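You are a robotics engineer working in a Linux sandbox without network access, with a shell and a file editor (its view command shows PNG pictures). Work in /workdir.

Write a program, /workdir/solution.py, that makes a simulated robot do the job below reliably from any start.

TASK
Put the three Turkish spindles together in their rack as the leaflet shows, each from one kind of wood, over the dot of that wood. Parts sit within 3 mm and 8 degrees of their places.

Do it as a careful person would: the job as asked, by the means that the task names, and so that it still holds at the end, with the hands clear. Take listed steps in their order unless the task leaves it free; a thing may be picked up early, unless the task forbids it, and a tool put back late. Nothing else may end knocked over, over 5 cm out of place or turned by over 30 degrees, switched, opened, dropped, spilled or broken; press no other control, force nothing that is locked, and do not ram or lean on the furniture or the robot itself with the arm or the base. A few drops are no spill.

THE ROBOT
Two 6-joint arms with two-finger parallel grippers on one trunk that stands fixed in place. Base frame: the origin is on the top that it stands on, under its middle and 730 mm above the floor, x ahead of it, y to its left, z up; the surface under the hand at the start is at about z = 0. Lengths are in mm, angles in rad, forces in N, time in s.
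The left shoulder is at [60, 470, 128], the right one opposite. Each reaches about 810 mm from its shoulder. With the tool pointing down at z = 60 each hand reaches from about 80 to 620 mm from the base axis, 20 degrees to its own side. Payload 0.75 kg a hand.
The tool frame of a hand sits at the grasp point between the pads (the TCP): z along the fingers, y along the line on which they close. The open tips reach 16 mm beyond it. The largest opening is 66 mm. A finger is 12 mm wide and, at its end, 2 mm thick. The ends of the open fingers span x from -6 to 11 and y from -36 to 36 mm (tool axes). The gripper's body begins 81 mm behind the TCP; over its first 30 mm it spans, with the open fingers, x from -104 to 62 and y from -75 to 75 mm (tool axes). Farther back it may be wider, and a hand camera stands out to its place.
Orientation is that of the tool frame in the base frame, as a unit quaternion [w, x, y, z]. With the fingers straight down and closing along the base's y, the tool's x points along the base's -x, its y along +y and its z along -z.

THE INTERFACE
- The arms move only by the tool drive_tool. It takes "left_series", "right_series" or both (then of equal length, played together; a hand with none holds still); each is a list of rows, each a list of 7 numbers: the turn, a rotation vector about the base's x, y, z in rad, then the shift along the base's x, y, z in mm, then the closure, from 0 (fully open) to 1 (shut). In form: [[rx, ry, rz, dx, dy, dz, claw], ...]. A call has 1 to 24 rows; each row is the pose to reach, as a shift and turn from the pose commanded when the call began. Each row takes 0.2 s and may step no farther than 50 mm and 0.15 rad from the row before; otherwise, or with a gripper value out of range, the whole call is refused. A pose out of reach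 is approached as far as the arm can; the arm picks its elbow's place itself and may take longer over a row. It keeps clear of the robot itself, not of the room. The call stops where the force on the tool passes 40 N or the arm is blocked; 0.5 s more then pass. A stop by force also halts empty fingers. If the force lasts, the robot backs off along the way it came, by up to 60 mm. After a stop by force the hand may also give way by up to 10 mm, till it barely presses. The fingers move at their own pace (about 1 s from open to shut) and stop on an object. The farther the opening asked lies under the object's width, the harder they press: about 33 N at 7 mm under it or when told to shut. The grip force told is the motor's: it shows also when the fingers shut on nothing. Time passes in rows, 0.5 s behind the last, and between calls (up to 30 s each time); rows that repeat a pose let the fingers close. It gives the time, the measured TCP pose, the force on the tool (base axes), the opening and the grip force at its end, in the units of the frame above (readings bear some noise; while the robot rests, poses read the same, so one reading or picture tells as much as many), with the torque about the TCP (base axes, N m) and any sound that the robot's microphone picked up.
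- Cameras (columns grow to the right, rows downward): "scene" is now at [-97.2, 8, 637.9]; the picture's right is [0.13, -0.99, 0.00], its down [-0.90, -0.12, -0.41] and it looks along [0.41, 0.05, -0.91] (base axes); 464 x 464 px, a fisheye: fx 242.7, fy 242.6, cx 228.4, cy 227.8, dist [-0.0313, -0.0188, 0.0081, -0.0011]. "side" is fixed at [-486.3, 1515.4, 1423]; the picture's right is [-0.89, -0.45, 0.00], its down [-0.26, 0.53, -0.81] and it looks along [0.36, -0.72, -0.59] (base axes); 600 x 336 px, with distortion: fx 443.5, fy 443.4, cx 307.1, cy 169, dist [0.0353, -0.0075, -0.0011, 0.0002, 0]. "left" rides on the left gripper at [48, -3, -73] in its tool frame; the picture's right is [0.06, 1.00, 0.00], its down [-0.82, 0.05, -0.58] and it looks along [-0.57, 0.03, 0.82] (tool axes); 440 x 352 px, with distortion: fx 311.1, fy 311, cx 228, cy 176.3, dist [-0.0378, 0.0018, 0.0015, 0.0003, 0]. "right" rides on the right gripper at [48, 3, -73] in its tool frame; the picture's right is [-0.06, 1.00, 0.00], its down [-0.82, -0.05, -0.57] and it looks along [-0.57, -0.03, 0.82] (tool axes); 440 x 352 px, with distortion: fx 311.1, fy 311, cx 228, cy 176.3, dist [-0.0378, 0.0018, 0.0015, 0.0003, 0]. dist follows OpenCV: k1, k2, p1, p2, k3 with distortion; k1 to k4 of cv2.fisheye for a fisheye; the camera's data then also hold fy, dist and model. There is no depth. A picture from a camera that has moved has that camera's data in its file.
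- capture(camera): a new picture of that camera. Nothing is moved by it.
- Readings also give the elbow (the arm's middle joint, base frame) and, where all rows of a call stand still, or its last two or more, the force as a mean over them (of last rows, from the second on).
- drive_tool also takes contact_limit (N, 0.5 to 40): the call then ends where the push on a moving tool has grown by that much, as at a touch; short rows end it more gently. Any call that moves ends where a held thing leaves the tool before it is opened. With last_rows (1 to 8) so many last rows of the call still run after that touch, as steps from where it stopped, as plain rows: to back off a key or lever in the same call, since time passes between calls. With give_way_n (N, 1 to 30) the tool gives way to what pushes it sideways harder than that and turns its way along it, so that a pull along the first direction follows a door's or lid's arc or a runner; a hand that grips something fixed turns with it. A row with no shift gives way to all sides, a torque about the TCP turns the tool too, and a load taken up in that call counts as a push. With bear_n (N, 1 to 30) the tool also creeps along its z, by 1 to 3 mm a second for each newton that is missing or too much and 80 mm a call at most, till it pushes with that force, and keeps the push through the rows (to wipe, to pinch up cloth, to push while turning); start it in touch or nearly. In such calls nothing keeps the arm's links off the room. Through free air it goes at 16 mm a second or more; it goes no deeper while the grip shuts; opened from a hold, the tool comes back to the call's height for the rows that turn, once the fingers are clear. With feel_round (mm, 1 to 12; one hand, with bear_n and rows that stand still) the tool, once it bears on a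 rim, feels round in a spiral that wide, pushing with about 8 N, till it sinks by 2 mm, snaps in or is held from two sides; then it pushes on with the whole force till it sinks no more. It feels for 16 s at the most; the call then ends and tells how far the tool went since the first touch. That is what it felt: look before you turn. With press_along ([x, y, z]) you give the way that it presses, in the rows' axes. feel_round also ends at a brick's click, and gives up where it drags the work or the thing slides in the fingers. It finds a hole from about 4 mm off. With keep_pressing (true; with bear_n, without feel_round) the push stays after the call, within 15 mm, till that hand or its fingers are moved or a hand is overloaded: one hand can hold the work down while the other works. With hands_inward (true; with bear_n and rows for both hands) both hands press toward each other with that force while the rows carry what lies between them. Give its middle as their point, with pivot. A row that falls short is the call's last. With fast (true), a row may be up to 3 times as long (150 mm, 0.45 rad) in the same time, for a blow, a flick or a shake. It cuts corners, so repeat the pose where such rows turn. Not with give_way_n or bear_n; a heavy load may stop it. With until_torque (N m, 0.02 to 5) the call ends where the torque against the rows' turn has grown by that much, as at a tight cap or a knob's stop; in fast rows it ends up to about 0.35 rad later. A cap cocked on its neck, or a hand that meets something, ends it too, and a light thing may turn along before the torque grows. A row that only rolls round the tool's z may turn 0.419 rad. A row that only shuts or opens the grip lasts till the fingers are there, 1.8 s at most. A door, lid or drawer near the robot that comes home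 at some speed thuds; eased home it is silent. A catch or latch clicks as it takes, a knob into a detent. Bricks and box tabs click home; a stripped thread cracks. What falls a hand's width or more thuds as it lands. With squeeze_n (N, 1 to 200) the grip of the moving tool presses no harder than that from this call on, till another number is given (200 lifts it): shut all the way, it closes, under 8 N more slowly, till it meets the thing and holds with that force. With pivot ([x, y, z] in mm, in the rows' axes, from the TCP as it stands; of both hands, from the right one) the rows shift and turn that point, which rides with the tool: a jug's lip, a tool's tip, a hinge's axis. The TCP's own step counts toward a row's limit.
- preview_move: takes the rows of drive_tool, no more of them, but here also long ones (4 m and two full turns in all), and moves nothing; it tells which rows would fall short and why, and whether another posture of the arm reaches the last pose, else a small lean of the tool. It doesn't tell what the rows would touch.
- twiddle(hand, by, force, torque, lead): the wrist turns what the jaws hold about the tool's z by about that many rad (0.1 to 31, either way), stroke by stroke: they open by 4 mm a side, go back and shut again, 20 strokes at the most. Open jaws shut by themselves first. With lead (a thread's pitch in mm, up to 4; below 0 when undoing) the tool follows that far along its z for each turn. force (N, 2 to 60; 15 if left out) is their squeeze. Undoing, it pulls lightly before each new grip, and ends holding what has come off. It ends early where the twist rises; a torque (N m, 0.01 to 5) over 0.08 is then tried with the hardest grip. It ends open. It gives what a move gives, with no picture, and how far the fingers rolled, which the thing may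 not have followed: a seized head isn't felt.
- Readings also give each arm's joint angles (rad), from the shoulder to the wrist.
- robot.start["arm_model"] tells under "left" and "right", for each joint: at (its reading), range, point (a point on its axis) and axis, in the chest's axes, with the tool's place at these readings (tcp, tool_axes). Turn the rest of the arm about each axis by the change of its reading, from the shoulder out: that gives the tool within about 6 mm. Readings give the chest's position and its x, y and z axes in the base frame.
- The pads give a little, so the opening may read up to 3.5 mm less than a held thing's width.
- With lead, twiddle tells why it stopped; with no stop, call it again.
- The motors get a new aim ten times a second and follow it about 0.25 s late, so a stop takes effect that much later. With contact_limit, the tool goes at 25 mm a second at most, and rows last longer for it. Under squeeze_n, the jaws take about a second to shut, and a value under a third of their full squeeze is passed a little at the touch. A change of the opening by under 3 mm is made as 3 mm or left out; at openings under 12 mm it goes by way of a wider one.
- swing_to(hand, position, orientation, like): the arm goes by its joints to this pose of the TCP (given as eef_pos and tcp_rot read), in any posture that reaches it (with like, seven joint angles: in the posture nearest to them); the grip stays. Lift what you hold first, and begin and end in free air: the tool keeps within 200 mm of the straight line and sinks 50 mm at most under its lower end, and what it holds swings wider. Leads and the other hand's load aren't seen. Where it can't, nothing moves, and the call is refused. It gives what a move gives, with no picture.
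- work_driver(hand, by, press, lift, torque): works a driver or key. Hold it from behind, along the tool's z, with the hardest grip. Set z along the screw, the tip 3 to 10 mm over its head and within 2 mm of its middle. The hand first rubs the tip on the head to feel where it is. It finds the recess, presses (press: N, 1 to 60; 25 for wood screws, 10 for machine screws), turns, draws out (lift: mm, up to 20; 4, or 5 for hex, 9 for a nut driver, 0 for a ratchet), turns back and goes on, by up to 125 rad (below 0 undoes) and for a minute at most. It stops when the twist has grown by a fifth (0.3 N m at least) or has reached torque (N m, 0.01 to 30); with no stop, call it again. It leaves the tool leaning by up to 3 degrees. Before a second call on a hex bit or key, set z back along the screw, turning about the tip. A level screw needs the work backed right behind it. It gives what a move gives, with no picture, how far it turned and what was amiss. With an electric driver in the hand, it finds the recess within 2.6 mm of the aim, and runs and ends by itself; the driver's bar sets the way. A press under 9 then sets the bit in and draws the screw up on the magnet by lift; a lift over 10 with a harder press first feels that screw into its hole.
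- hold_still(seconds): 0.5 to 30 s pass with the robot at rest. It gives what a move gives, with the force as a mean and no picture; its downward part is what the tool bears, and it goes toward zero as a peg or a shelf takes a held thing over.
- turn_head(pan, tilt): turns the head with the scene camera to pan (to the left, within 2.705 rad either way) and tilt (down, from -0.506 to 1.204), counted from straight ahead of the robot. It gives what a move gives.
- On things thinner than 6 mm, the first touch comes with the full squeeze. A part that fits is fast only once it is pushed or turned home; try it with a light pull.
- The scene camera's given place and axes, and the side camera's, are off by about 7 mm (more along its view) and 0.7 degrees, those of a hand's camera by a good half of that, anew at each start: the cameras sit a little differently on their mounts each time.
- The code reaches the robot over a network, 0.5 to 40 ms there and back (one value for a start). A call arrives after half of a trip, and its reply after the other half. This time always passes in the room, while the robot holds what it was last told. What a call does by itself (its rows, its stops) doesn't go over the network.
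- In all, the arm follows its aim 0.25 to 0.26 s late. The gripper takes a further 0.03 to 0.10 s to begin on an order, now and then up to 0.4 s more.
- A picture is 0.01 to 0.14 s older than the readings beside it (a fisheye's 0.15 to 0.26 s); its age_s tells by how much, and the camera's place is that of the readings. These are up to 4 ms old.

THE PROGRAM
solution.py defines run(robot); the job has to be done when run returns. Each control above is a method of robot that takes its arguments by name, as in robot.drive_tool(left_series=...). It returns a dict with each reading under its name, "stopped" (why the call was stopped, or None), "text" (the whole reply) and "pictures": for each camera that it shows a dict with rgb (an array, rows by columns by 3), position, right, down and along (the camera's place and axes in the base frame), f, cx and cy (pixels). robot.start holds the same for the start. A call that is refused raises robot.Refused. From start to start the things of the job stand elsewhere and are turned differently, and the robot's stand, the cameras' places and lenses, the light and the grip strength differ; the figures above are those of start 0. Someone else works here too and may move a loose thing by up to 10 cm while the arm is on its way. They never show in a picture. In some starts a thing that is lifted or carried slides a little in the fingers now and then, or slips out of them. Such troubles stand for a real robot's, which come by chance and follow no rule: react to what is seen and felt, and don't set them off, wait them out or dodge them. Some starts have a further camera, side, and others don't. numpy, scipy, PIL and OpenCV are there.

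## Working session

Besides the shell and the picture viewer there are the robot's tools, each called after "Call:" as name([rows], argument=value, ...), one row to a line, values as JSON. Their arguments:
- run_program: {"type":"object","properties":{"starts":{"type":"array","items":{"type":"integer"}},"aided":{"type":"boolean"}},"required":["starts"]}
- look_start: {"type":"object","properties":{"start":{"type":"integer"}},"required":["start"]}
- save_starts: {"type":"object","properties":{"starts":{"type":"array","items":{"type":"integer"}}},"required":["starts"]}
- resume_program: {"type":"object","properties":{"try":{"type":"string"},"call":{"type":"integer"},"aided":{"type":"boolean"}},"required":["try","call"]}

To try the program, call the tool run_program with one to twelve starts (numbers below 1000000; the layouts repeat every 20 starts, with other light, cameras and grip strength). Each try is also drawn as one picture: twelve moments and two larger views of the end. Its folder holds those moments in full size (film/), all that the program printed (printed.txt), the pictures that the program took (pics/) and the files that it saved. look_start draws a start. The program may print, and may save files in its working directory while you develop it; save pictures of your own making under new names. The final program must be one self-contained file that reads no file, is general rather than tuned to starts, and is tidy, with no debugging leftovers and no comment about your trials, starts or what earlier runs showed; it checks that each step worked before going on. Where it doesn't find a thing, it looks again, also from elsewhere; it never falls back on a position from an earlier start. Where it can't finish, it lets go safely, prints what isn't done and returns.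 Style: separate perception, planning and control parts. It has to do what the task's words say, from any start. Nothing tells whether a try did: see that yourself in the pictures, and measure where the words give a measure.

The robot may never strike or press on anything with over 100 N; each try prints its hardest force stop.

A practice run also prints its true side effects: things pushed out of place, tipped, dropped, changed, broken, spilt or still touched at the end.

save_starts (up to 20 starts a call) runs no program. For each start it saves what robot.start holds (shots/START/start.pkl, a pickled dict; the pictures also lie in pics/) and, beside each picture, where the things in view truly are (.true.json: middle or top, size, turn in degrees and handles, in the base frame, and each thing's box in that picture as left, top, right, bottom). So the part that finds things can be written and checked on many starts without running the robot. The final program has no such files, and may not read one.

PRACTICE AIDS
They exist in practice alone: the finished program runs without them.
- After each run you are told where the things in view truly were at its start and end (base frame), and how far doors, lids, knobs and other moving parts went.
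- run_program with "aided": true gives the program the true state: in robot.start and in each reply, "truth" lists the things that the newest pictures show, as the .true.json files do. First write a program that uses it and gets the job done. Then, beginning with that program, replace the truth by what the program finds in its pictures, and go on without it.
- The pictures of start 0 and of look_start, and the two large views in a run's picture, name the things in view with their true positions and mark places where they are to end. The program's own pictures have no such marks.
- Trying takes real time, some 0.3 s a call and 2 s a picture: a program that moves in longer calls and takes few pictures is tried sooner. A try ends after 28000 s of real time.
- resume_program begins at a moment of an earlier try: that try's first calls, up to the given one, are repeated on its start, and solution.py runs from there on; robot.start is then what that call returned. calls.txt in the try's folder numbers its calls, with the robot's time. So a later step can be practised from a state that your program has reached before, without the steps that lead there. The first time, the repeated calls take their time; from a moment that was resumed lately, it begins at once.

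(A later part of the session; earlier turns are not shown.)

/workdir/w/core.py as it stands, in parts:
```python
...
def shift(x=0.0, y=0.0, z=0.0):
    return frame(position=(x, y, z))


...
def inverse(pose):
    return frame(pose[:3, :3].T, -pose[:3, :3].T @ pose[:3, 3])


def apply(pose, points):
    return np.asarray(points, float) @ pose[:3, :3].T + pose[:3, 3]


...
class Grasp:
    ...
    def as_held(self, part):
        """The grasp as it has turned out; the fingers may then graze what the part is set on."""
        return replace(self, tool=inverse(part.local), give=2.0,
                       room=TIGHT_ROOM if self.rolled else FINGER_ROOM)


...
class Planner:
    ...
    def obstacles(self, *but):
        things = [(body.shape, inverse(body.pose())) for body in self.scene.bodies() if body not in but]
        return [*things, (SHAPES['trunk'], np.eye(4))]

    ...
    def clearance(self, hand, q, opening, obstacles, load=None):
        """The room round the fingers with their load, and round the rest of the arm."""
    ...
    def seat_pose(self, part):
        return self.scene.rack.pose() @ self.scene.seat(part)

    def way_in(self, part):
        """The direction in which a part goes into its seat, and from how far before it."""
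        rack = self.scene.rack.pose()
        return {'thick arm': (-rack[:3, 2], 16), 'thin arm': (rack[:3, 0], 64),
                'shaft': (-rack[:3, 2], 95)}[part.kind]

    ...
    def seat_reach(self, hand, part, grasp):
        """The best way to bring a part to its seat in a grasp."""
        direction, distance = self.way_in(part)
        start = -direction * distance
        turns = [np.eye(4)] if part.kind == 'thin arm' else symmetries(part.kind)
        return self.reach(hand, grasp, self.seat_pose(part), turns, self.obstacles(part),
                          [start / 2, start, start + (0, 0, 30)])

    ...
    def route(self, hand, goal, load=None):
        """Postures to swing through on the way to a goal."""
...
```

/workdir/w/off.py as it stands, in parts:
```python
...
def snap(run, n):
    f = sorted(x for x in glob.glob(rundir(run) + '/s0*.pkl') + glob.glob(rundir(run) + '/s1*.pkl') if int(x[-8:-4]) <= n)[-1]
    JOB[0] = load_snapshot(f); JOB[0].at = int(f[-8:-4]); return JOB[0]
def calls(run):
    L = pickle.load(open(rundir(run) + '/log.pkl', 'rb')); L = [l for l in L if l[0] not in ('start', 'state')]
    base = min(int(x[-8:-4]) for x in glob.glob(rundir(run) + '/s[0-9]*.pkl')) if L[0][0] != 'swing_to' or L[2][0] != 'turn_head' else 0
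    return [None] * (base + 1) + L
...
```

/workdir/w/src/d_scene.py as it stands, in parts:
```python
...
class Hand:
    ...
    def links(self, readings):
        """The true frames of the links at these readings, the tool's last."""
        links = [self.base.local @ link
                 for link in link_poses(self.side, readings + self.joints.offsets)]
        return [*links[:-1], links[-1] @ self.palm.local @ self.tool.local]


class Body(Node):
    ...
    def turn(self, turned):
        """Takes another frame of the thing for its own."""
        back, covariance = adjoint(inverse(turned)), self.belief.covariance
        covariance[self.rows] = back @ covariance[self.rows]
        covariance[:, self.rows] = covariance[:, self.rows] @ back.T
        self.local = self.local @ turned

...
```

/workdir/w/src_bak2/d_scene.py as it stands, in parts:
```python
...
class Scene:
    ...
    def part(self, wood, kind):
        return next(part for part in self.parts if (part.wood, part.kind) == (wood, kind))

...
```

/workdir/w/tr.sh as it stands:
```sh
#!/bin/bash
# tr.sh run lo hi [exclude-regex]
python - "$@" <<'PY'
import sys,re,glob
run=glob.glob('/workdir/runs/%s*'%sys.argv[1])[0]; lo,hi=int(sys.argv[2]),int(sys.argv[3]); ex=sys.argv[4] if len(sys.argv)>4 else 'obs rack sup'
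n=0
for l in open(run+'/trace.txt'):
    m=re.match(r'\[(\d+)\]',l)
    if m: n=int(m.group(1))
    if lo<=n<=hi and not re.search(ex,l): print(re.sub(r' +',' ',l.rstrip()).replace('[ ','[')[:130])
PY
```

```bash
cd /workdir/w; grep -n -E "^(Note|Not done|END)|PLAN|PUT_|SEARCH|located|home" ../runs/017_start129/trace.txt | cut -c1-150 | head -120
```

```text
1:[4] located rack [324. -83.   9.] up [ 0. -0.  1.] sup 0.65 n 262 err [ 8.8 -3.2 -0.5] tilt 0/0
2:[4] located board [342. -86.  -0.] up [0. 0. 1.] sup 0.84 n 130 
3:[4] located stand [539. -87.  -0.] up [-0. -0.  1.] sup 0.68 n 156 
18:[41] SEARCH t=47 cpu=7
20:[45] located padauk thick arm [298. 257.  18.] up [ 0. -0.  1.] sup 0.84 n 86 err [ 4.7 -3.  -1.4] tilt 0/0
24:[51] located walnut thick arm [503.  11.  15.] up [-0. -0.  1.] sup 0.79 n 64 err [ 7.2 -5.2 -4.4] tilt 0/0
30:[63] located block [ 412. -368.    9.] up [0. 0. 1.] sup 0.79 n 50 
33:[65] located maple thin arm [ 282. -363.   17.] up [0. 0. 1.] sup 0.69 n 78 err [ 6.5 -2.8 -2.2] tilt 0/0
34:[65] located padauk thin arm [ 282. -312.   16.] up [0. 0. 1.] sup 0.70 n 70 err [ 6.6 -1.9 -2.8] tilt 0/0
36:[67] located block [ 412. -428.    9.] up [0. 0. 1.] sup 0.83 n 46 
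39:[69] located walnut thin arm [ 283. -412.   16.] up [-0.  0.  1.] sup 0.72 n 63 err [ 7.6 -2.3 -3.1] tilt 0/0
41:[74] located maple thick arm [526. 225.  11.] up [0.01 0.   1.  ] sup 0.73 n 63 err [10.7 -6.3 -5.6] tilt 0/9
44:[80] located maple shaft [506. 293.   5.] up [1.   0.   0.06] sup 0.64 n 35 err [100.2 597.2 -67.4] tilt 3/1
51:[86] PLAN walnut thick arm left relay cost 2.16 [ 0.88  0.72  1.2  -0.28  0.68 -0.41]
63:[105] PUT_DOWN left t=178 cpu=67
75:[122] PLAN walnut thick arm left direct cost 0.26 [ 1.52  0.06  2.26 -0.2   0.67  0.88]
90:[137] PUT_IN left t=222 cpu=71
105:[157]   home walnut thick arm True beside 0.7 short -1.2
121:[173] PLAN walnut thin arm right relay cost 0.56 [ 0.27 -0.18  2.49 -0.02  0.83  0.28]
133:[193] PUT_DOWN right t=301 cpu=77
145:[208] PLAN walnut thin arm left direct cost 0.94 [ 1.45  0.59  1.41  0.01  0.94 -0.11]
157:[226] PUT_IN left t=346 cpu=81
182:[252]   home walnut thin arm True beside 0.2 short 0.1
198:[268] PLAN walnut shaft right direct cost 0.84 [-0.24  0.29  2.05  1.1   1.48  0.79]
215:[287] PUT_IN right t=433 cpu=87
217:Note: the right arm was stopped: stopped (right hand): the held thing left the tool; the commanded pose is now the measured one.
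219:Note: the walnut shaft slipped from the fingers.
220:[291] SEARCH t=440 cpu=87
223:[295] located block [ 416. -298.    9.] up [ 0. -0.  1.] sup 0.83 n 49 
224:[295] located walnut shaft [ 379. -301.   14.] up [-1.   -0.    0.06] sup 0.79 n 55 err [ 5.6 -5.3 -1.5] tilt 3/87
231:Note: no hand can take the walnut shaft where it lies.
238:Note: no hand can take the walnut shaft where it lies.
245:Note: no hand can take the walnut shaft where it lies.
252:Note: the walnut shaft may not be where it seems to be.
253:[321] SEARCH t=479 cpu=95
255:[323] located walnut shaft [ 379. -299.   14.] up [-1.   -0.    0.06] sup 0.84 n 50 err [ 6.  -3.  -0.7] tilt 3/87
262:Note: no hand can take the walnut shaft where it lies.
269:Note: no hand can take the walnut shaft where it lies.
276:Note: no hand can take the walnut shaft where it lies.
283:Note: the walnut shaft may not be where it seems to be.
284:[347] SEARCH t=515 cpu=103
286:[349] located walnut shaft [ 379. -299.   14.] up [-1.   -0.    0.06] sup 0.85 n 50 err [ 6.  -3.3 -0.8] tilt 3/87
293:Note: no hand can take the walnut shaft where it lies.
300:Note: no hand can take the walnut shaft where it lies.
307:Note: no hand can take the walnut shaft where it lies.
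314:Note: the walnut shaft may not be where it seems to be.
315:[373] SEARCH t=550 cpu=112
317:[375] located walnut shaft [ 379. -299.   14.] up [-1.   -0.    0.06] sup 0.82 n 50 err [ 5.7 -2.7 -0.8] tilt 3/87
324:Note: no hand can take the walnut shaft where it lies.
331:Note: no hand can take the walnut shaft where it lies.
338:Note: no hand can take the walnut shaft where it lies.
345:Note: the walnut shaft may not be where it seems to be.
346:[399] SEARCH t=586 cpu=120
348:[401] located walnut shaft [ 378. -300.   14.] up [-1.   -0.    0.06] sup 0.84 n 50 err [ 5.5 -3.6 -0.9] tilt 3/87
355:Note: no hand can take the walnut shaft where it lies.
362:Note: no hand can take the walnut shaft where it lies.
369:Note: no hand can take the walnut shaft where it lies.
376:Note: the walnut shaft may not be where it seems to be.
377:[425] SEARCH t=621 cpu=129
379:[427] located walnut shaft [ 379. -299.   14.] up [-1.   -0.    0.06] sup 0.84 n 50 err [ 5.8 -3.4 -0.9] tilt 3/87
386:Note: no hand can take the walnut shaft where it lies.
397:[446] PLAN padauk thick arm left direct cost 1.10 [ 0.4  -0.02  2.44  0.8   0.68 -1.85]
414:[463] PUT_IN left t=671 cpu=137
429:[487]   home padauk thick arm True beside 0.6 short -0.2
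444:[503] PLAN padauk thin arm right direct cost 0.86 [ 0.82 -0.14  2.46 -0.21  0.72  0.95]
457:[523] PUT_IN right t=755 cpu=143
490:[549]   home padauk thin arm True beside 0.5 short 0.8
504:[562] PLAN padauk shaft right direct cost 0.39 [ 0.72  0.03  2.46 -1.58  1.11 -0.71]
516:[581] PUT_IN right t=833 cpu=149
548:[611]   home padauk shaft True beside 0.3 short -1.2
563:[631] PLAN maple thick arm left relay cost 0.29 [ 0.39  0.55  1.47  0.22  0.96 -0.52]
575:[647] PUT_DOWN left t=924 cpu=154
586:[664] PLAN maple thick arm right direct cost 0.05 [ 1.4   0.36  1.8  -0.02  0.99 -0.17]
598:[681] PUT_IN right t=971 cpu=158
613:[699]   home maple thick arm True beside 0.8 short 0.4
628:[713] PLAN maple thin arm right direct cost 0.73 [ 0.55 -0.16  2.47 -0.02  0.84  0.54]
640:[728] PUT_IN right t=1033 cpu=163
669:[755]   home maple thin arm True beside 0.1 short -0.4
684:Note: the maple shaft is not where it was.
685:[771] SEARCH t=1093 cpu=167
687:[775] located maple shaft [598. 146.   6.] up [-1.    0.    0.06] sup 0.66 n 35 err [188.  437.9 -66.1] tilt 4/3
692:Note: no hand can take the maple shaft where it lies.
697:Note: no hand can take the maple shaft where it lies.
703:Note: no hand can take the maple shaft where it lies.
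707:Note: the maple shaft is not where it was.
708:[793] SEARCH t=1113 cpu=175
725:Note: the maple shaft may not be where it seems to be.
726:[831] SEARCH t=1167 cpu=191
735:[837] PLAN maple shaft right direct cost 1.54 [0.05 0.01 2.46 1.75 0.92 0.67]
752:[856] PUT_IN right t=1200 cpu=195
783:[879]   home maple shaft True beside 1.2 short 0.5
805:Note: no hand can take the walnut shaft where it lies.
812:Note: no hand can take the walnut shaft where it lies.
819:Note: the walnut shaft may not be where it seems to be.
820:[917] SEARCH t=1284 cpu=203
823:[921] located walnut shaft [ 379. -299.   15.] up [-1.   -0.    0.06] sup 0.84 n 44 err [ 6.8 -2.8 -0.5] tilt 3/87
830:Note: no hand can take the walnut shaft where it lies.
837:Note: no hand can take the walnut shaft where it lies.
844:Note: no hand can take the walnut shaft where it lies.
851:Note: the walnut shaft may not be where it seems to be.
852:[946] SEARCH t=1326 cpu=213
854:[948] located walnut shaft [ 379. -299.   14.] up [-1.   -0.    0.06] sup 0.84 n 50 err [ 6.5 -3.3 -0.9] tilt 3/87
861:Note: no hand can take the walnut shaft where it lies.
868:Note: no hand can take the walnut shaft where it lies.
875:Note: no hand can take the walnut shaft where it lies.
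882:Note: the walnut shaft may not be where it seems to be.
883:[972] SEARCH t=1361 cpu=221
885:[974] located walnut shaft [ 378. -299.   14.] up [-1.   -0.    0.06] sup 0.84 n 50 err [ 6.4 -2.8 -0.8] tilt 3/87
892:Note: no hand can take the walnut shaft where it lies.
899:Note: no hand can take the walnut shaft where it lies.
906:Note: no hand can take the walnut shaft where it lies.
913:Note: the walnut shaft may not be where it seems to be.
914:[998] SEARCH t=1396 cpu=229
916:[1000] located walnut shaft [ 378. -299.   14.] up [-1.   -0.    0.06] sup 0.84 n 50 err [ 5.9 -3.3 -0.8] tilt 3/87
923:Note: no hand can take the walnut shaft where it lies.
930:Note: no hand can take the walnut shaft where it lies.
937:Note: no hand can take the walnut shaft where it lies.
944:Note: the walnut shaft may not be where it seems to be.
945:[1024] SEARCH t=1432 cpu=238
947:[1026] located walnut shaft [ 378. -299.   14.] up [-1.   -0.    0.06] sup 0.84 n 50 err [ 6.3 -3.3 -0.8] tilt 3/87
```

```bash
cd /workdir/w; grep -n "obs rack" ../runs/017_start129/trace.txt | awk 'NR%6==0' | cut -c1-110 | head -70; ls ../runs/017_start129 | grep -v -E '^(o|s)[0-9]' 
```

```text
15:[37]   obs rack sup 0.77 n 604 step 1.0 err [ 6.8 -3.2 -0.5] tilt 0/0
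23:[51]   obs rack sup 0.77 n 390 step 1.5 err [ 5.8 -3.  -0.5] tilt 0/0
32:[65]   obs rack sup 0.76 n 441 step 1.4 err [ 6.  -2.8 -0.4] tilt 0/0
46:[83]   obs rack sup 0.82 n 28 step 1.5 err [ 5.6 -2.5 -0.4] tilt 0/0
92:[140]   obs rack sup 0.77 n 252 step 2.1 err [ 6.  -2.4 -0.4] tilt 0/0
116:[171]   obs rack FAILED n 13
180:[252]   obs rack sup 0.75 n 135 step 0.7 err [ 6.1 -2.3 -0.5] tilt 0/0
204:[279]   obs rack sup 0.78 n 126 step 0.9 err [ 6.1 -2.2 -0.5] tilt 0/0
228:[303]   obs rack sup 0.70 n 248 step 2.3 err [ 5.5 -3.9 -0.6] tilt 0/0
249:[321]   obs rack sup 0.67 n 71 step 1.6 err [ 6.1 -3.6 -0.5] tilt 0/0
271:[337]   obs rack sup 0.68 n 65 step 2.4 err [ 6.3 -3.6 -0.5] tilt 0/0
290:[355]   obs rack sup 0.73 n 254 step 1.4 err [ 6.4 -3.7 -0.5] tilt 0/0
311:[373]   obs rack sup 0.70 n 64 step 0.6 err [ 6.4 -3.7 -0.5] tilt 0/0
333:[389]   obs rack sup 0.67 n 68 step 2.5 err [ 6.4 -3.8 -0.5] tilt 0/0
352:[407]   obs rack sup 0.72 n 262 step 0.7 err [ 6.5 -4.  -0.5] tilt 0/0
373:[425]   obs rack sup 0.66 n 64 step 0.5 err [ 6.5 -4.  -0.5] tilt 0/0
393:[444]   obs rack sup 0.80 n 39 step 1.6 err [ 4.5 -3.7 -0.5] tilt 0/0
416:[466]   obs rack sup 0.84 n 28 step 1.2 err [ 4.8 -3.1 -0.5] tilt 0/0
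439:[500]   obs rack sup 0.79 n 62 step 1.4 err [ 5.4 -3.1 -0.5] tilt 0/0
479:[544]   obs rack sup 0.72 n 73 step 2.0 err [ 5.5 -3.3 -0.5] tilt 0/0
523:[589]   obs rack sup 0.72 n 63 step 1.4 err [ 5.6 -3.4 -0.5] tilt 0/0
600:[684]   obs rack sup 0.76 n 124 step 3.0 err [ 5.8 -3.5 -0.5] tilt 0/0
625:[713]   obs rack sup 0.78 n 156 step 1.1 err [ 5.8 -3.5 -0.5] tilt 0/0
674:[762]   obs rack sup 0.78 n 255 step 0.4 err [ 5.8 -3.5 -0.5] tilt 0/0
711:[809]   obs rack sup 0.77 n 222 step 1.7 err [ 5.7 -3.2 -0.5] tilt 0/0
720:[829]   obs rack sup 0.78 n 307 step 1.9 err [ 5.7 -3.2 -0.5] tilt 0/0
741:[846]   obs rack sup 0.84 n 38 step 1.1 err [ 5.7 -3.2 -0.5] tilt 0/0
764:[866]   obs rack sup 0.77 n 253 step 1.1 err [ 6.4 -4.3 -0.5] tilt 0/0
800:[901]   obs rack sup 0.74 n 64 step 1.5 err [ 6.1 -3.6 -0.5] tilt 0/0
821:[919]   obs rack sup 0.79 n 357 step 2.3 err [ 6.3 -3.6 -0.5] tilt 0/0
839:[936]   obs rack sup 0.73 n 66 step 2.1 err [ 6.2 -3.6 -0.5] tilt 0/0
858:[954]   obs rack sup 0.78 n 260 step 1.4 err [ 6.2 -3.8 -0.5] tilt 0/0
879:[972]   obs rack sup 0.71 n 70 step 0.5 err [ 6.3 -3.8 -0.5] tilt 0/0
901:[988]   obs rack sup 0.72 n 67 step 1.7 err [ 6.4 -3.7 -0.5] tilt 0/0
920:[1006]   obs rack sup 0.77 n 259 step 2.2 err [ 6.5 -3.8 -0.5] tilt 0/0
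941:[1024]   obs rack sup 0.69 n 70 step 1.2 err [ 6.4 -3.8 -0.5] tilt 0/0
963:[1040]   obs rack sup 0.70 n 70 step 1.5 err [ 6.4 -3.9 -0.5] tilt 0/0
982:[1058]   obs rack sup 0.77 n 260 step 1.3 err [ 6.4 -4.  -0.5] tilt 0/0
1003:[1076]   obs rack sup 0.73 n 70 step 1.5 err [ 6.3 -4.  -0.5] tilt 0/0
1025:[1092]   obs rack sup 0.73 n 68 step 0.9 err [ 6.4 -4.  -0.5] tilt 0/0
1044:[1110]   obs rack sup 0.76 n 259 step 0.7 err [ 6.5 -3.9 -0.5] tilt 0/0
1065:[1128]   obs rack sup 0.70 n 70 step 0.5 err [ 6.6 -3.9 -0.4] tilt 0/0
1087:[1144]   obs rack sup 0.71 n 66 step 1.5 err [ 6.6 -4.1 -0.4] tilt 0/0
1106:[1162]   obs rack sup 0.76 n 263 step 0.7 err [ 6.6 -4.2 -0.4] tilt 0/0
calls.txt
film
film.png
log.pkl
pics
printed.txt
solution.py
trace.txt
```

```bash
cd /workdir/w; ./tr.sh 017_start129 266 296 'xxxx'; ./tr.sh 017_start129 831 900 'xxxx'
```

```text
[268] obs rack sup 0.78 n 396 step 0.6 err [6.1 -2.3 -0.5] tilt 0/0
[268] obs walnut shaft sup 0.86 n 39 step 1.3 err [6.8 -2.9 0.1] tilt 1/1
[268] PICK walnut shaft t=405 cpu=85
[268] PLAN walnut shaft right direct cost 0.84 [-0.24 0.29 2.05 1.1 1.48 0.79]
[270] grip 29.0 29.1
[276] settled 0.49
[277] obs rack sup 0.80 n 123 step 1.5 err [6.1 -2.2 -0.5] tilt 0/0
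[277] obs walnut shaft sup 0.84 n 55 step 0.7 err [6.8 -2.9 0.1] tilt 1/1
[278] settled 0.86
[279] obs rack sup 0.78 n 126 step 0.9 err [6.1 -2.2 -0.5] tilt 0/0
[279] obs walnut shaft sup 0.84 n 58 step 0.9 err [6.9 -2.9 0.2] tilt 1/1
[281] settled 0.67
[282] obs rack sup 0.78 n 126 step 0.5 err [6.1 -2.2 -0.5] tilt 0/0
[282] obs walnut shaft sup 0.81 n 56 step 1.6 err [6.8 -3.1 0.3] tilt 1/1
[284] grip 0 13.4
[285] obs walnut shaft sup 0.81 n 40 step 0.5 err [7.4 -3.7 0.7] tilt 1/1
[285] obs rack sup 0.77 n 130 step 1.5 err [6.1 -2.2 -0.5] tilt 0/0
[286] push2 miss [1. -0.3 -0.6] [2. -2. -1.] F [0.1, 0.6, -7.7]
[287] obs walnut shaft sup 0.76 n 53 step 1.6 err [7.4 -3.3 0.5] tilt 0/1
[287] obs rack sup 0.77 n 222 step 1.0 err [6.1 -2.2 -0.5] tilt 0/0
[287] PUT_IN right t=433 cpu=87
[289] STOPPED stopped (right hand): the held thing left the tool; the commanded pose is now the measured one
Note: the right arm was stopped: stopped (right hand): the held thing left the tool; the commanded pose is now the measured one.
[291] grip 29.0 29.1
Note: the walnut shaft slipped from the fingers.
[291] SEARCH t=440 cpu=87
[294] grip 66.0 66.1
[295] obs rack sup 0.79 n 186 step 5.7 err [4.9 -5.2 -0.5] tilt 0/0
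[295] located block [416. -298. 9.] up [0. -0. 1.] sup 0.83 n 49
[295] located walnut shaft [379. -301. 14.] up [-1. -0. 0.06] sup 0.79 n 55 err [5.6 -5.3 -1.5] tilt 3/87
[295] INSPECT walnut shaft t=445 cpu=89
[831] obs rack sup 0.77 n 64 step 1.1 err [5.7 -3.2 -0.5] tilt 0/0
[831] obs maple shaft sup 0.76 n 38 step 0.9 err [6.3 -3.3 0.2] tilt 3/3
[831] PICK maple shaft t=1167 cpu=191
Note: the maple shaft may not be where it seems to be.
[831] SEARCH t=1167 cpu=191
[833] obs rack sup 0.71 n 197 step 1.3 err [5.7 -3.2 -0.5] tilt 0/0
[833] obs maple shaft sup 0.77 n 21 step 1.5 err [5.8 -3.2 0. ] tilt 2/3
[833] INSPECT maple shaft t=1169 cpu=191
[835] obs rack sup 0.81 n 57 step 1.4 err [5.7 -3.2 -0.5] tilt 0/0
[835] obs maple shaft sup 0.80 n 39 step 1.2 err [5.9 -3.4 0.1] tilt 3/3
[837] obs rack sup 0.79 n 380 step 0.6 err [5.7 -3.2 -0.5] tilt 0/0
[837] obs maple shaft sup 0.84 n 42 step 1.4 err [6.1 -3.2 0.3] tilt 3/3
[837] PICK maple shaft t=1173 cpu=193
[837] PLAN maple shaft right direct cost 1.54 [0.05 0.01 2.46 1.75 0.92 0.67]
[839] grip 29.0 28.8
[843] settled 1.22
[844] obs rack sup 0.79 n 82 step 1.6 err [5.7 -3.2 -0.5] tilt 0/0
[844] obs maple shaft sup 0.82 n 55 step 1.5 err [6.1 -3.3 0.2] tilt 3/3
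[845] settled 0.86
[846] obs rack sup 0.84 n 38 step 1.1 err [5.7 -3.2 -0.5] tilt 0/0
[846] obs maple shaft sup 0.81 n 58 step 1.3 err [6. -3.3 0.3] tilt 3/3
[850] settled 0.54
[851] obs rack sup 0.87 n 26 step 1.6 err [6.8 -4.8 -0.5] tilt 0/0
[851] obs maple shaft sup 0.81 n 57 step 0.6 err [6. -3.4 0.4] tilt 3/3
[853] grip 0 13.4
[854] obs maple shaft sup 0.79 n 42 step 0.4 err [6.6 -3.8 0.5] tilt 3/3
[854] obs rack sup 0.87 n 29 step 1.2 err [6.7 -5.5 -0.5] tilt 0/0
[855] push2 miss [2.1 -0.2 3.5] [2. -6. -0.] F [1.7, 2.2, -8.7]
[856] obs maple shaft sup 0.82 n 52 step 1.0 err [6.2 -3.7 0.7] tilt 3/3
[856] obs rack sup 0.81 n 98 step 2.1 err [6.6 -4.6 -0.5] tilt 0/0
[856] PUT_IN right t=1200 cpu=195
[859] obs maple shaft sup 0.78 n 52 step 1.4 err [7.2 -4.1 0.5] tilt 0/1
[859] obs rack sup 0.75 n 235 step 1.4 err [6.4 -4.4 -0.5] tilt 0/0
[859] obs maple thick arm sup 0.84 n 68 step 1.3 err [6.9 -4.3 -0.3] tilt 0/0
[859] obs maple thin arm sup 0.64 n 39 step 0.7 err [7.2 -3.8 -0.3] tilt 0/0
[861] settled 1.21
[862] obs maple shaft sup 0.78 n 52 step 1.0 err [6.6 -4.1 0.8] tilt 0/1
[862] obs rack sup 0.77 n 257 step 1.5 err [6.4 -4.3 -0.5] tilt 0/0
[862] obs maple thick arm sup 0.83 n 71 step 1.3 err [6.8 -4.2 -0.3] tilt 0/0
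[862] obs maple thin arm sup 0.68 n 34 step 0.3 err [7.2 -3.7 -0.3] tilt 0/0
[865] settled 0.37
[866] obs maple shaft sup 0.78 n 52 step 1.0 err [7. -4.7 0.5] tilt 0/0
[866] obs rack sup 0.77 n 253 step 1.1 err [6.4 -4.3 -0.5] tilt 0/0
[866] obs maple thick arm sup 0.82 n 71 step 1.3 err [6.8 -4.2 -0.4] tilt 0/0
[866] obs maple thin arm sup 0.66 n 34 step 0.4 err [7.2 -3.7 -0.3] tilt 0/0
[867] push miss [-0.3 0.2 -0.5] [-2. 2. 0.] F [2.6, -1.1, 5.8]
[868] push miss [-0.7 -0.1 -1.6] [-4. 2. 1.] F [0.8, -1.2, 5.3]
[869] push miss [0.5 0.2 -1.5] [-3. 1. 2.] F [2.8, -1.3, 5.3]
[870] push miss [0.5 0.1 0.1] [-1. 0. -1.] F [-6.1, -2.8, 1.0]
[871] push miss [0.1 0.2 -1.3] [-0. -2. -2.] F [1.2, 0.3, 5.2]
[872] push miss [-0.7 -0. -1.4] [0. 0. 1.] F [2.8, -1.6, 5.6]
[873] push miss [0.5 0.3 -0.3] [1. -1. -2.] F [2.7, -0.8, 4.9]
[874] push miss [-0.4 -0. -1. ] [-1. -2. -3.] F [2.8, -0.9, 5.1]
[875] push miss [-1.1 -0.3 -1.1] [-1. -2. -3.] F [2.0, -0.3, 5.3]
[876] push miss [-0.7 -0.2 -1.5] [-0. -2. -3.] F [2.3, 0.5, 4.9]
[877] push miss [-0.5 0.1 -1.3] [2. -3. -3.] F [1.8, -0.2, 5.1]
[878] push miss [-0.9 -0.3 -1.4] [2. 1. -3.] F [2.4, 0.0, 5.7]
[879] obs maple shaft sup 0.86 n 19 step 1.3 err [7.5 -4.2 1.4] tilt 0/0
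[879] obs rack sup 0.73 n 172 step 1.1 err [6.4 -4.2 -0.5] tilt 0/0
[879] obs maple thick arm sup 0.78 n 52 step 3.2 err [6.7 -4.1 -0.4] tilt 0/0
[879] obs maple thin arm sup 0.75 n 20 step 0.3 err [7.1 -3.6 -0.3] tilt 0/0
[879] home maple shaft True beside 1.2 short 0.5
[881] grip 29.0 29.4
[882] push2 miss [0.3 0.1 1.7] [-4. 1. 1.] F [-1.4, 1.7, -7.4]
[882] INSPECT maple shaft t=1239 cpu=197
[887] grip 66.0 66.1
[888] obs rack sup 0.74 n 349 step 1.3 err [6.2 -4.1 -0.5] tilt 0/0
[888] obs maple shaft sup 0.74 n 26 step 0.6 err [6.5 -4.3 1.6] tilt 0/0
[890] obs rack sup 0.71 n 259 step 1.4 err [6.3 -3.9 -0.5] tilt 0/0
[890] obs maple shaft sup 0.66 n 25 step 1.3 err [6.7 -4. 1.2] tilt 0/0
[890] misfit maple shaft 0.66
[890] INSPECT walnut thin arm t=1248 cpu=198
[894] obs rack sup 0.78 n 415 step 1.2 err [6.1 -3.9 -0.5] tilt 0/0
[894] obs walnut thin arm sup 0.83 n 79 step 1.8 err [6.3 -3.9 -0. ] tilt 0/0
[896] obs rack sup 0.78 n 291 step 1.5 err [6.1 -3.7 -0.5] tilt 0/0
[896] obs walnut thin arm sup 0.85 n 55 step 1.0 err [6.3 -3.6 -0. ] tilt 0/0
[896] misfit walnut thin arm 0.40
[896] INSPECT walnut shaft t=1256 cpu=199
```

```bash
cd /workdir/w; cat > t11.py <<'E'
from off import *
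C=calls(sys.argv[1]); last={}
for i,c in enumerate(C):
    if not c or not c[2]: continue
    for t in c[2].get('truth') or []:
        if t['name'] in sys.argv[2:]:
            p=np.array(t['centre'])
            if t['name'] not in last or abs(p-last[t['name']]).max()>0.8: print(i,c[0],t['name'],p,t.get('yaw'),t.get('tilt'),t.get('size')); last[t['name']]=p
print(len(C))
E
python t11.py 017_start129 'spindle rack' 'walnut shaft'; tail -5 ../runs/017_start129/printed.txt; tail -3 ../runs/017_start129/calls.txt
```

```text
1 swing_to walnut shaft [ 406. -364.   72.] -90.0 1 [15.0, 15.0, 126.0]
1 swing_to spindle rack [315. -80.  68.] -90.0 0 [360.0, 100.0, 117.0]
284 drive_tool walnut shaft [ 405. -364.   72.] -90.0 1 [15.0, 15.0, 126.0]
286 drive_tool walnut shaft [ 404. -364.  148.] -90.0 1 [15.0, 15.0, 126.0]
288 swing_to walnut shaft [ 398. -363.  193.] -90.0 9 [15.0, 15.0, 126.0]
289 swing_to walnut shaft [ 381. -298.   15.] -8.0 87 [15.0, 15.0, 126.0]
289 swing_to spindle rack [319. -69.  68.] -89.0 0 [360.0, 100.0, 117.0]
290 drive_tool walnut shaft [ 373. -296.   15.] -9.0 87 [15.0, 15.0, 126.0]
551 drive_tool walnut shaft [ 372. -296.   15.] -9.0 87 [15.0, 15.0, 126.0]
1177
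Note: no hand can take the walnut shaft where it lies.
Note: the walnut shaft may not be where it seems to be.
Not done: the walnut spindle, from its shaft on.
END 1176 t=1641 cpu 288 wall 1726 {'swing_to': 536, 'turn_head': 1, 'capture': 138, 'drive_tool': 494}

1174 1637.8 s swing_to
1175 1637.8 s capture
1176 1640.6 s swing_to
```

View /workdir/runs/017_start129/film.png

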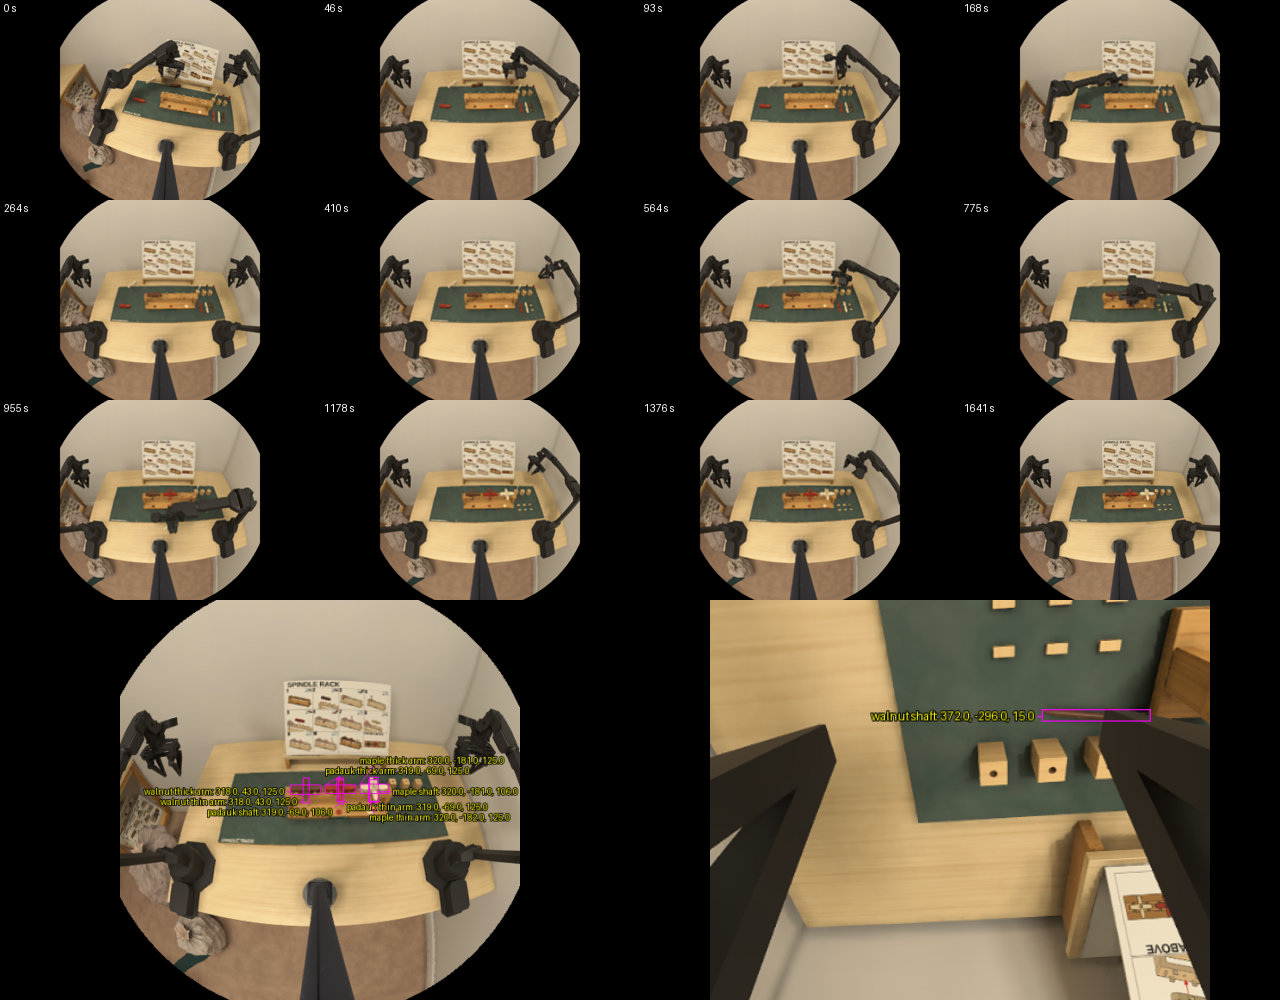

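```bash
cd /workdir/w; cat > t12.py <<'E'
from off import *
C=calls(sys.argv[1]); side=sys.argv[4]
for i in range(int(sys.argv[2]),int(sys.argv[3])+1):
    n,k,r=C[i]
    if n=='capture': continue
    print(i,n,{a:np.round(b,2).tolist() for a,b in k.items() if a!='hand' and 'series' not in a})
    if r: print('   t',r['time_s'],'pos',r[side+'_eef_pos'],'q',r[side+'_joint angles'],'F',r[side+'_ft_force'],'w',r[side+'_width'],r.get('stopped'))
    if r and r.get('stopped'): print(r['text'][:900])
E
python t12.py 017_start129 284 291 right
```

```text
284 drive_tool {}
   t 430.0 pos [403.1, -371.9, 111.2] q [-0.241, 0.295, 0.0, 2.047, 1.1, 1.48, 0.777] F [1.0, -0.4, -0.1] w 13.4 None
286 drive_tool {}
   t 432.9 pos [402.3, -371.8, 186.3] q [-0.241, 0.138, 0.0, 1.967, 1.089, 1.585, 0.993] F [0.1, 0.6, -7.7] w 13.4 None
288 swing_to {'position': [387.8, -368.19, 242.05], 'orientation': [-0.33, 0.56, 0.63, 0.42], 'like': [-0.24, -0.04, 0.0, 1.97, 1.09, 1.59, 0.99]}
   t 434.4 pos [390.5, -368.9, 231.6] q [-0.241, -0.012, 0.0, 1.965, 1.087, 1.585, 0.991] F [10.0, -1.1, -2.4] w 13.4 None
289 swing_to {'position': [389.83, -260.25, 170.32], 'orientation': [0.0, -0.43, 0.9, -0.03], 'like': [0.6, 0.12, 0.0, 1.62, -0.07, 1.41, -0.29]}
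   t 436.7 pos [388.0, -276.8, 158.1] q [0.569, 0.161, 0.0, 1.606, -0.072, 1.478, -0.164] F [-10.9, -6.7, -4.5] w 0.0 stopped (right hand): the held thing left the tool; the commanded pose is now the measured one
time_s: 436.7
left_eef_pos: [258.0, 441.3, 299.3]
left_tcp_rot: [-0.003, -0.001, 1.0, 0.003]
left_ft_force: [0.6, 0.9, 1.1]
left_moment: [-0.05, 0.0, -0.02]
left_width: 65.8
left_finger_force: 0.1
left_joint angles: [0.148, -0.489, 0.0, 1.796, -0.003, 1.841, 0.148]
left_elbow: [-26.8, 483.1, 421.1]
right_eef_pos: [388.0, -276.8, 158.1]
right_tcp_rot: [-0.043, -0.362, 0.93, -0.045]
right_ft_force: [-10.9, -6.7, -4.5]
right_moment: [0.3, -0.24, 0.01]
right_width: 0.0
right_finger_force: 25.8
right_joint angles: [0.569, 0.161, 0.0, 1.606, -0.072, 1.478, -0.164]
right_elbow: [149.9, -411.9, 415.1]
chest position: [0.1, 0.1, 128.1]
chest axes: [[1.0, 0.0, 0.0], [0.0, 1.0, 0.0], [0.0, 0.0, 1.0]]
head pan, tilt: [0.0, 0.951]
heard: thud
stopped (right hand): the held thing left the tool; the commanded pose is now the measured one
290 drive_tool {}
   t 437.5 pos [388.0, -277.7, 158.3] q [0.567, 0.161, 0.0, 1.604, -0.072, 1.484, -0.162] F [-4.6, -2.0, -7.3] w 0.0 None
291 drive_tool {}
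   t 440.1 pos [388.5, -278.0, 159.2] q [0.565, 0.161, 0.0, 1.602, -0.072, 1.485, -0.162] F [-3.4, -0.9, -7.0] w 29.1 None
```

```bash
cd /workdir/w; cat > t13.py <<'E'
from off import *
job=snap('017_start129',287); print(job.at)
arm=job.arms['right']; pl=job.planner; part=arm.load
reach=pl.seat_reach(arm.hand,part,arm.grasp.as_held(part))
tool=shift(*-pl.way_in(part)[0]*101)@pl.seat_pose(part)@reach.turn@inverse(part.local)
hover,q=pl.hover(arm.hand,tool,reach.posture,part)
print(arm.q,q)
R=pl.route(arm.hand,q,part); print(R)
obs=pl.obstacles(part); P=[arm.q,*R]
for a,b in zip(P,P[1:]):
    for s in np.linspace(0,1,13):
        q=a+(b-a)*s; T=arm.hand.links(q)[-1]
        print(q, T[:3,3].round(0), apply(T@part.local,(0,0,-63)).round(0), np.round(pl.clearance(arm.hand,q,13,obs,part),0))
    print()
E
python t13.py
```

```text
287
[-0.24  0.14  1.97  1.09  1.58  0.99] [ 1.44  0.41  1.28 -1.23  1.24 -1.56]
[array([-0.24, -0.01,  1.97,  1.09,  1.58,  0.99]), array([ 1.44,  0.26,  1.28, -1.23,  1.24, -1.56]), array([ 1.44,  0.41,  1.28, -1.23,  1.24, -1.56])]
[-0.24  0.14  1.97  1.09  1.58  0.99] [ 412. -377.  188.] [ 412. -368.   85.] [29. 40.]
[-0.24  0.12  1.97  1.09  1.58  0.99] [ 411. -376.  192.] [ 412. -368.   89.] [33. 41.]
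[-0.24  0.11  1.97  1.09  1.58  0.99] [ 410. -376.  196.] [ 412. -368.   93.] [37. 41.]
[-0.24  0.1   1.97  1.09  1.58  0.99] [ 409. -376.  200.] [ 413. -368.   97.] [41. 45.]
[-0.24  0.09  1.97  1.09  1.58  0.99] [ 408. -376.  203.] [ 413. -368.  101.] [44. 46.]
[-0.24  0.07  1.97  1.09  1.58  0.99] [ 407. -376.  207.] [ 413. -368.  105.] [44. 47.]
[-0.24  0.06  1.97  1.09  1.58  0.99] [ 406. -375.  211.] [ 414. -368.  109.] [44. 51.]
[-0.24  0.05  1.97  1.09  1.58  0.99] [ 405. -375.  215.] [ 414. -368.  113.] [44. 51.]
[-0.24  0.04  1.97  1.09  1.58  0.99] [ 404. -375.  219.] [ 414. -369.  117.] [44. 52.]
[-0.24  0.02  1.97  1.09  1.58  0.99] [ 403. -375.  223.] [ 414. -369.  120.] [45. 56.]
[-0.24  0.01  1.97  1.09  1.58  0.99] [ 402. -374.  226.] [ 414. -369.  124.] [46. 57.]
[-0.24 -0.    1.97  1.09  1.58  0.99] [ 401. -374.  230.] [ 414. -369.  128.] [ 46. 121.]
[-0.24 -0.01  1.97  1.09  1.58  0.99] [ 400. -374.  234.] [ 414. -369.  132.] [ 47. 121.]

[-0.24 -0.01  1.97  1.09  1.58  0.99] [ 400. -374.  234.] [ 414. -369.  132.] [ 47. 121.]
[-0.1   0.01  1.91  0.9   1.56  0.78] [ 388. -349.  209.] [ 423. -355.  112.] [59. 41.]
[0.04 0.03 1.85 0.7  1.53 0.57] [ 379. -331.  187.] [ 435. -337.  101.] [ 45. 105.]
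[0.18 0.06 1.8  0.51 1.5  0.35] [ 376. -318.  172.] [ 447. -311.   98.] [79. 93.]
[0.32 0.08 1.74 0.32 1.47 0.14] [ 378. -304.  162.] [ 456. -277.  101.] [33. 93.]
[ 0.46  0.1   1.68  0.12  1.44 -0.07] [ 385. -287.  160.] [ 458. -237.  108.] [ 31. 103.]
[ 0.6   0.12  1.62 -0.07  1.41 -0.29] [ 394. -264.  166.] [ 452. -195.  116.] [31. 76.]
[ 0.74  0.15  1.57 -0.26  1.38 -0.5 ] [ 402. -233.  180.] [ 438. -153.  127.] [40. 76.]
[ 0.88  0.17  1.51 -0.45  1.36 -0.71] [ 406. -194.  201.] [ 420. -113.  139.] [49. 76.]
[ 1.02  0.19  1.45 -0.65  1.33 -0.92] [ 402. -149.  229.] [398. -77. 155.] [53. 73.]
[ 1.16  0.22  1.39 -0.84  1.3  -1.14] [385. -98. 264.] [375. -44. 177.] [34. 81.]
[ 1.3   0.24  1.34 -1.03  1.27 -1.35] [354. -47. 303.] [349. -12. 206.] [66. 87.]
[ 1.44  0.26  1.28 -1.23  1.24 -1.56] [308.   1. 346.] [319.  18. 245.] [89. 48.]

[ 1.44  0.26  1.28 -1.23  1.24 -1.56] [308.   1. 346.] [319.  18. 245.] [89. 48.]
[ 1.44  0.27  1.28 -1.23  1.24 -1.56] [308.   4. 340.] [320.  19. 239.] [82. 49.]
[ 1.44  0.29  1.28 -1.23  1.24 -1.56] [309.   6. 333.] [320.  21. 232.] [76. 49.]
[ 1.44  0.3   1.28 -1.23  1.24 -1.56] [309.   9. 327.] [320.  22. 226.] [69. 50.]
[ 1.44  0.31  1.28 -1.23  1.24 -1.56] [309.  11. 321.] [320.  23. 219.] [63. 50.]
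[ 1.44  0.32  1.28 -1.23  1.24 -1.56] [310.  14. 314.] [320.  24. 213.] [56. 51.]
[ 1.44  0.34  1.28 -1.23  1.24 -1.56] [310.  16. 308.] [320.  25. 206.] [51. 51.]
[ 1.44  0.35  1.28 -1.23  1.24 -1.56] [310.  18. 301.] [320.  26. 199.] [52. 49.]
[ 1.44  0.36  1.28 -1.23  1.24 -1.56] [310.  20. 295.] [321.  27. 193.] [50. 46.]
[ 1.44  0.37  1.28 -1.23  1.24 -1.56] [311.  22. 288.] [321.  28. 186.] [49. 46.]
[ 1.44  0.39  1.28 -1.23  1.24 -1.56] [311.  24. 282.] [321.  29. 179.] [42. 46.]
[ 1.44  0.4   1.28 -1.23  1.24 -1.56] [311.  26. 275.] [321.  29. 173.] [36. 46.]
[ 1.44  0.41  1.28 -1.23  1.24 -1.56] [311.  28. 269.] [321.  30. 166.] [29. 47.]
```

```bash
cd /workdir/runs; for d in 01[2-7]_*; do if [ -f $d/trace.txt ]; then awk -v d=$d '/PICK|PUT_/{last=$0} /STOPPED/{print d, last, "|", substr($0,1,70)} /has slid|has been moved|is not where/{print d, last, "|", $0}' $d/trace.txt; fi; done | cut -c1-170
```

```text
013_start5  | the padauk shaft is not where it was
013_start5  | [371] STOPPED stopped in row 13 (right hand): the held thing left the 
013_start5  | the maple shaft is not where it was
015_start101 [103] PUT_IN left t=200 cpu=103 | Note: the walnut thick arm has slid in the fingers.
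015_start101 [533] PUT_IN right t=775 cpu=153 | Note: the maple thin arm has slid in the fingers.
015_start108 [357] PUT_IN right t=525 cpu=102 | Note: the padauk thin arm has slid in the fingers.
015_start109 [121] PUT_DOWN left t=218 cpu=101 | [126] STOPPED stopped in row 5 (left hand): the held thing left the to
015_start109 [604] PICK maple thick arm t=869 cpu=150 | Note: the maple thick arm has been moved.
015_start109 [604] PICK maple thick arm t=869 cpu=150 | Note: the maple thick arm is not where it was.
015_start110 [240] PUT_IN right t=384 cpu=113 | Note: the padauk thin arm has slid in the fingers.
015_start110 [462] PUT_IN right t=686 cpu=135 | Note: the maple thin arm has slid in the fingers.
015_start112 [82] PICK walnut thick arm t=154 cpu=77 | Note: the walnut thick arm has been moved.
015_start112 [82] PICK walnut thick arm t=154 cpu=77 | Note: the walnut thick arm is not where it was.
015_start112 [131] PUT_IN left t=220 cpu=88 | Note: the walnut thin arm is not where it was.
015_start112 [303] PUT_IN left t=474 cpu=149 | Note: the walnut thin arm has slid in the fingers.
016_start110 [618] PUT_IN right t=890 cpu=158 | Note: the maple thin arm has slid in the fingers.
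016_start115 [574] PUT_IN right t=808 cpu=109 | Note: the maple thin arm has slid in the fingers.
016_start116 [360] PUT_IN right t=529 cpu=107 | Note: the padauk thin arm has slid in the fingers.
016_start117  | [62] STOPPED stopped (right hand): the arm was blocked (upper arm on s
016_start117 [556] PICK maple thick arm t=821 cpu=131 | Note: the maple thick arm has been moved.
016_start117 [556] PICK maple thick arm t=821 cpu=131 | Note: the maple thick arm is not where it was.
016_start118  | [65] STOPPED stopped (right hand): the arm was blocked (upper arm on s
016_start118 [241] PUT_IN left t=366 cpu=110 | Note: the walnut thin arm has slid in the fingers.
016_start120 [116] PICK walnut thin arm t=178 cpu=60 | Note: the walnut thin arm has been moved.
016_start120 [158] PICK walnut thin arm t=235 cpu=64 | Note: the walnut thin arm has been moved.
016_start120 [171] PICK walnut thin arm t=251 cpu=66 | Note: the walnut thin arm has been moved.
016_start120 [183] PICK walnut thin arm t=263 cpu=67 | Note: the walnut thin arm has been moved.
016_start120 [197] PICK walnut thin arm t=279 cpu=69 | Note: the walnut thin arm has been moved.
016_start120 [250] PICK walnut thin arm t=348 cpu=74 | Note: the walnut thin arm has been moved.
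016_start120 [266] PICK walnut thin arm t=367 cpu=76 | Note: the maple thin arm has been moved.
016_start120 [291] PICK walnut thin arm t=399 cpu=79 | Note: the walnut thin arm has been moved.
016_start120 [327] PICK walnut thin arm t=444 cpu=82 | Note: the walnut thin arm has been moved.
016_start120 [355] PICK walnut thin arm t=479 cpu=86 | Note: the walnut thin arm has been moved.
016_start120 [393] PICK walnut thin arm t=529 cpu=89 | Note: the walnut thin arm has been moved.
016_start120 [408] PICK walnut thin arm t=546 cpu=91 | Note: the walnut thin arm has been moved.
016_start120 [449] PICK walnut thin arm t=607 cpu=95 | Note: the maple thin arm has been moved.
016_start120 [481] PICK walnut thin arm t=651 cpu=98 | Note: the walnut thin arm has been moved.
016_start120 [513] PICK walnut thin arm t=697 cpu=103 | Note: the walnut thin arm has been moved.
016_start120 [1017] PICK maple thin arm t=1370 cpu=156 | Note: the maple thin arm has been moved.
016_start120 [1603] PICK maple thin arm t=2140 cpu=225 | Note: the maple thin arm has been moved.
016_start120 [1621] PICK maple thin arm t=2168 cpu=228 | [1630] STOPPED stopped in row 6 (left hand): the force on the tool pas
016_start120 [1638] PICK maple thin arm t=2190 cpu=230 | [1647] STOPPED stopped in row 7 (left hand): the force on the tool pas
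016_start120 [1655] PICK maple thin arm t=2214 cpu=232 | [1664] STOPPED stopped in row 6 (left hand): the force on the tool pas
016_start120 [1672] PICK maple thin arm t=2237 cpu=234 | [1682] STOPPED stopped in row 6 (left hand): the force on the tool pas
016_start120 [1690] PICK maple thin arm t=2262 cpu=236 | [1699] STOPPED stopped in row 6 (left hand): the force on the tool pas
016_start120 [1707] PICK maple thin arm t=2286 cpu=238 | [1716] STOPPED stopped in row 6 (left hand): the force on the tool pas
016_start120 [1724] PICK maple thin arm t=2309 cpu=240 | [1733] STOPPED stopped in row 6 (left hand): the force on the tool pas
016_start120 [1741] PICK maple thin arm t=2332 cpu=242 | [1751] STOPPED stopped in row 6 (left hand): the force on the tool pas
016_start120 [1759] PICK maple thin arm t=2357 cpu=244 | [1768] STOPPED stopped in row 6 (left hand): the force on the tool pas
016_start120 [1776] PICK maple thin arm t=2381 cpu=247 | [1785] STOPPED stopped in row 6 (left hand): the force on the tool pas
016_start120 [1793] PICK maple thin arm t=2404 cpu=249 | [1802] STOPPED stopped in row 6 (left hand): the force on the tool pas
016_start120 [1810] PICK maple thin arm t=2429 cpu=252 | [1819] STOPPED stopped in row 6 (left hand): the force on the tool pas
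016_start120 [1830] PICK maple thin arm t=2459 cpu=255 | Note: the maple thin arm has been moved.
016_start120 [1938] PICK maple thin arm t=2602 cpu=271 | Note: the maple thin arm has been moved.
016_start120 [1969] PICK maple thin arm t=2643 cpu=276 | Note: the maple thin arm has been moved.
017_start118 [644] PUT_IN left t=934 cpu=127 | Note: the maple thin arm is not where it was.
017_start121 [520] PUT_IN right t=794 cpu=173 | Note: the padauk thin arm has slid in the fingers.
017_start123 [542] PICK maple thick arm t=738 cpu=85 | [566] STOPPED stopped in row 6 (right hand): the held thing left the t
017_start124 [111] PICK walnut thick arm t=205 cpu=97 | [126] STOPPED stopped in row 1 (left hand): the held thing left the to
017_start124 [111] PICK walnut thick arm t=205 cpu=97 | Note: the walnut thick arm is not where it was.
017_start124 [417] PUT_IN right t=624 cpu=132 | Note: the padauk thin arm has slid in the fingers.
017_start124 [564] PICK maple thick arm t=828 cpu=146 | Note: the maple thick arm has been moved.
017_start124 [564] PICK maple thick arm t=828 cpu=146 | Note: the maple thick arm is not where it was.
017_start126 [168] PUT_IN left t=235 cpu=50 | Note: the walnut thin arm has slid in the fingers.
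017_start126 [569] PUT_IN right t=786 cpu=91 | Note: the maple thin arm has slid in the fingers.
017_start127 [606] PUT_IN right t=863 cpu=115 | Note: the maple thin arm is not where it was.
017_start129 [287] PUT_IN right t=433 cpu=87 | [289] STOPPED stopped (right hand): the held thing left the tool; the 
017_start129 [728] PUT_IN right t=1033 cpu=163 | Note: the maple shaft is not where it was.
017_start129 [789] PICK maple shaft t=1110 cpu=173 | Note: the maple shaft is not where it was.
```

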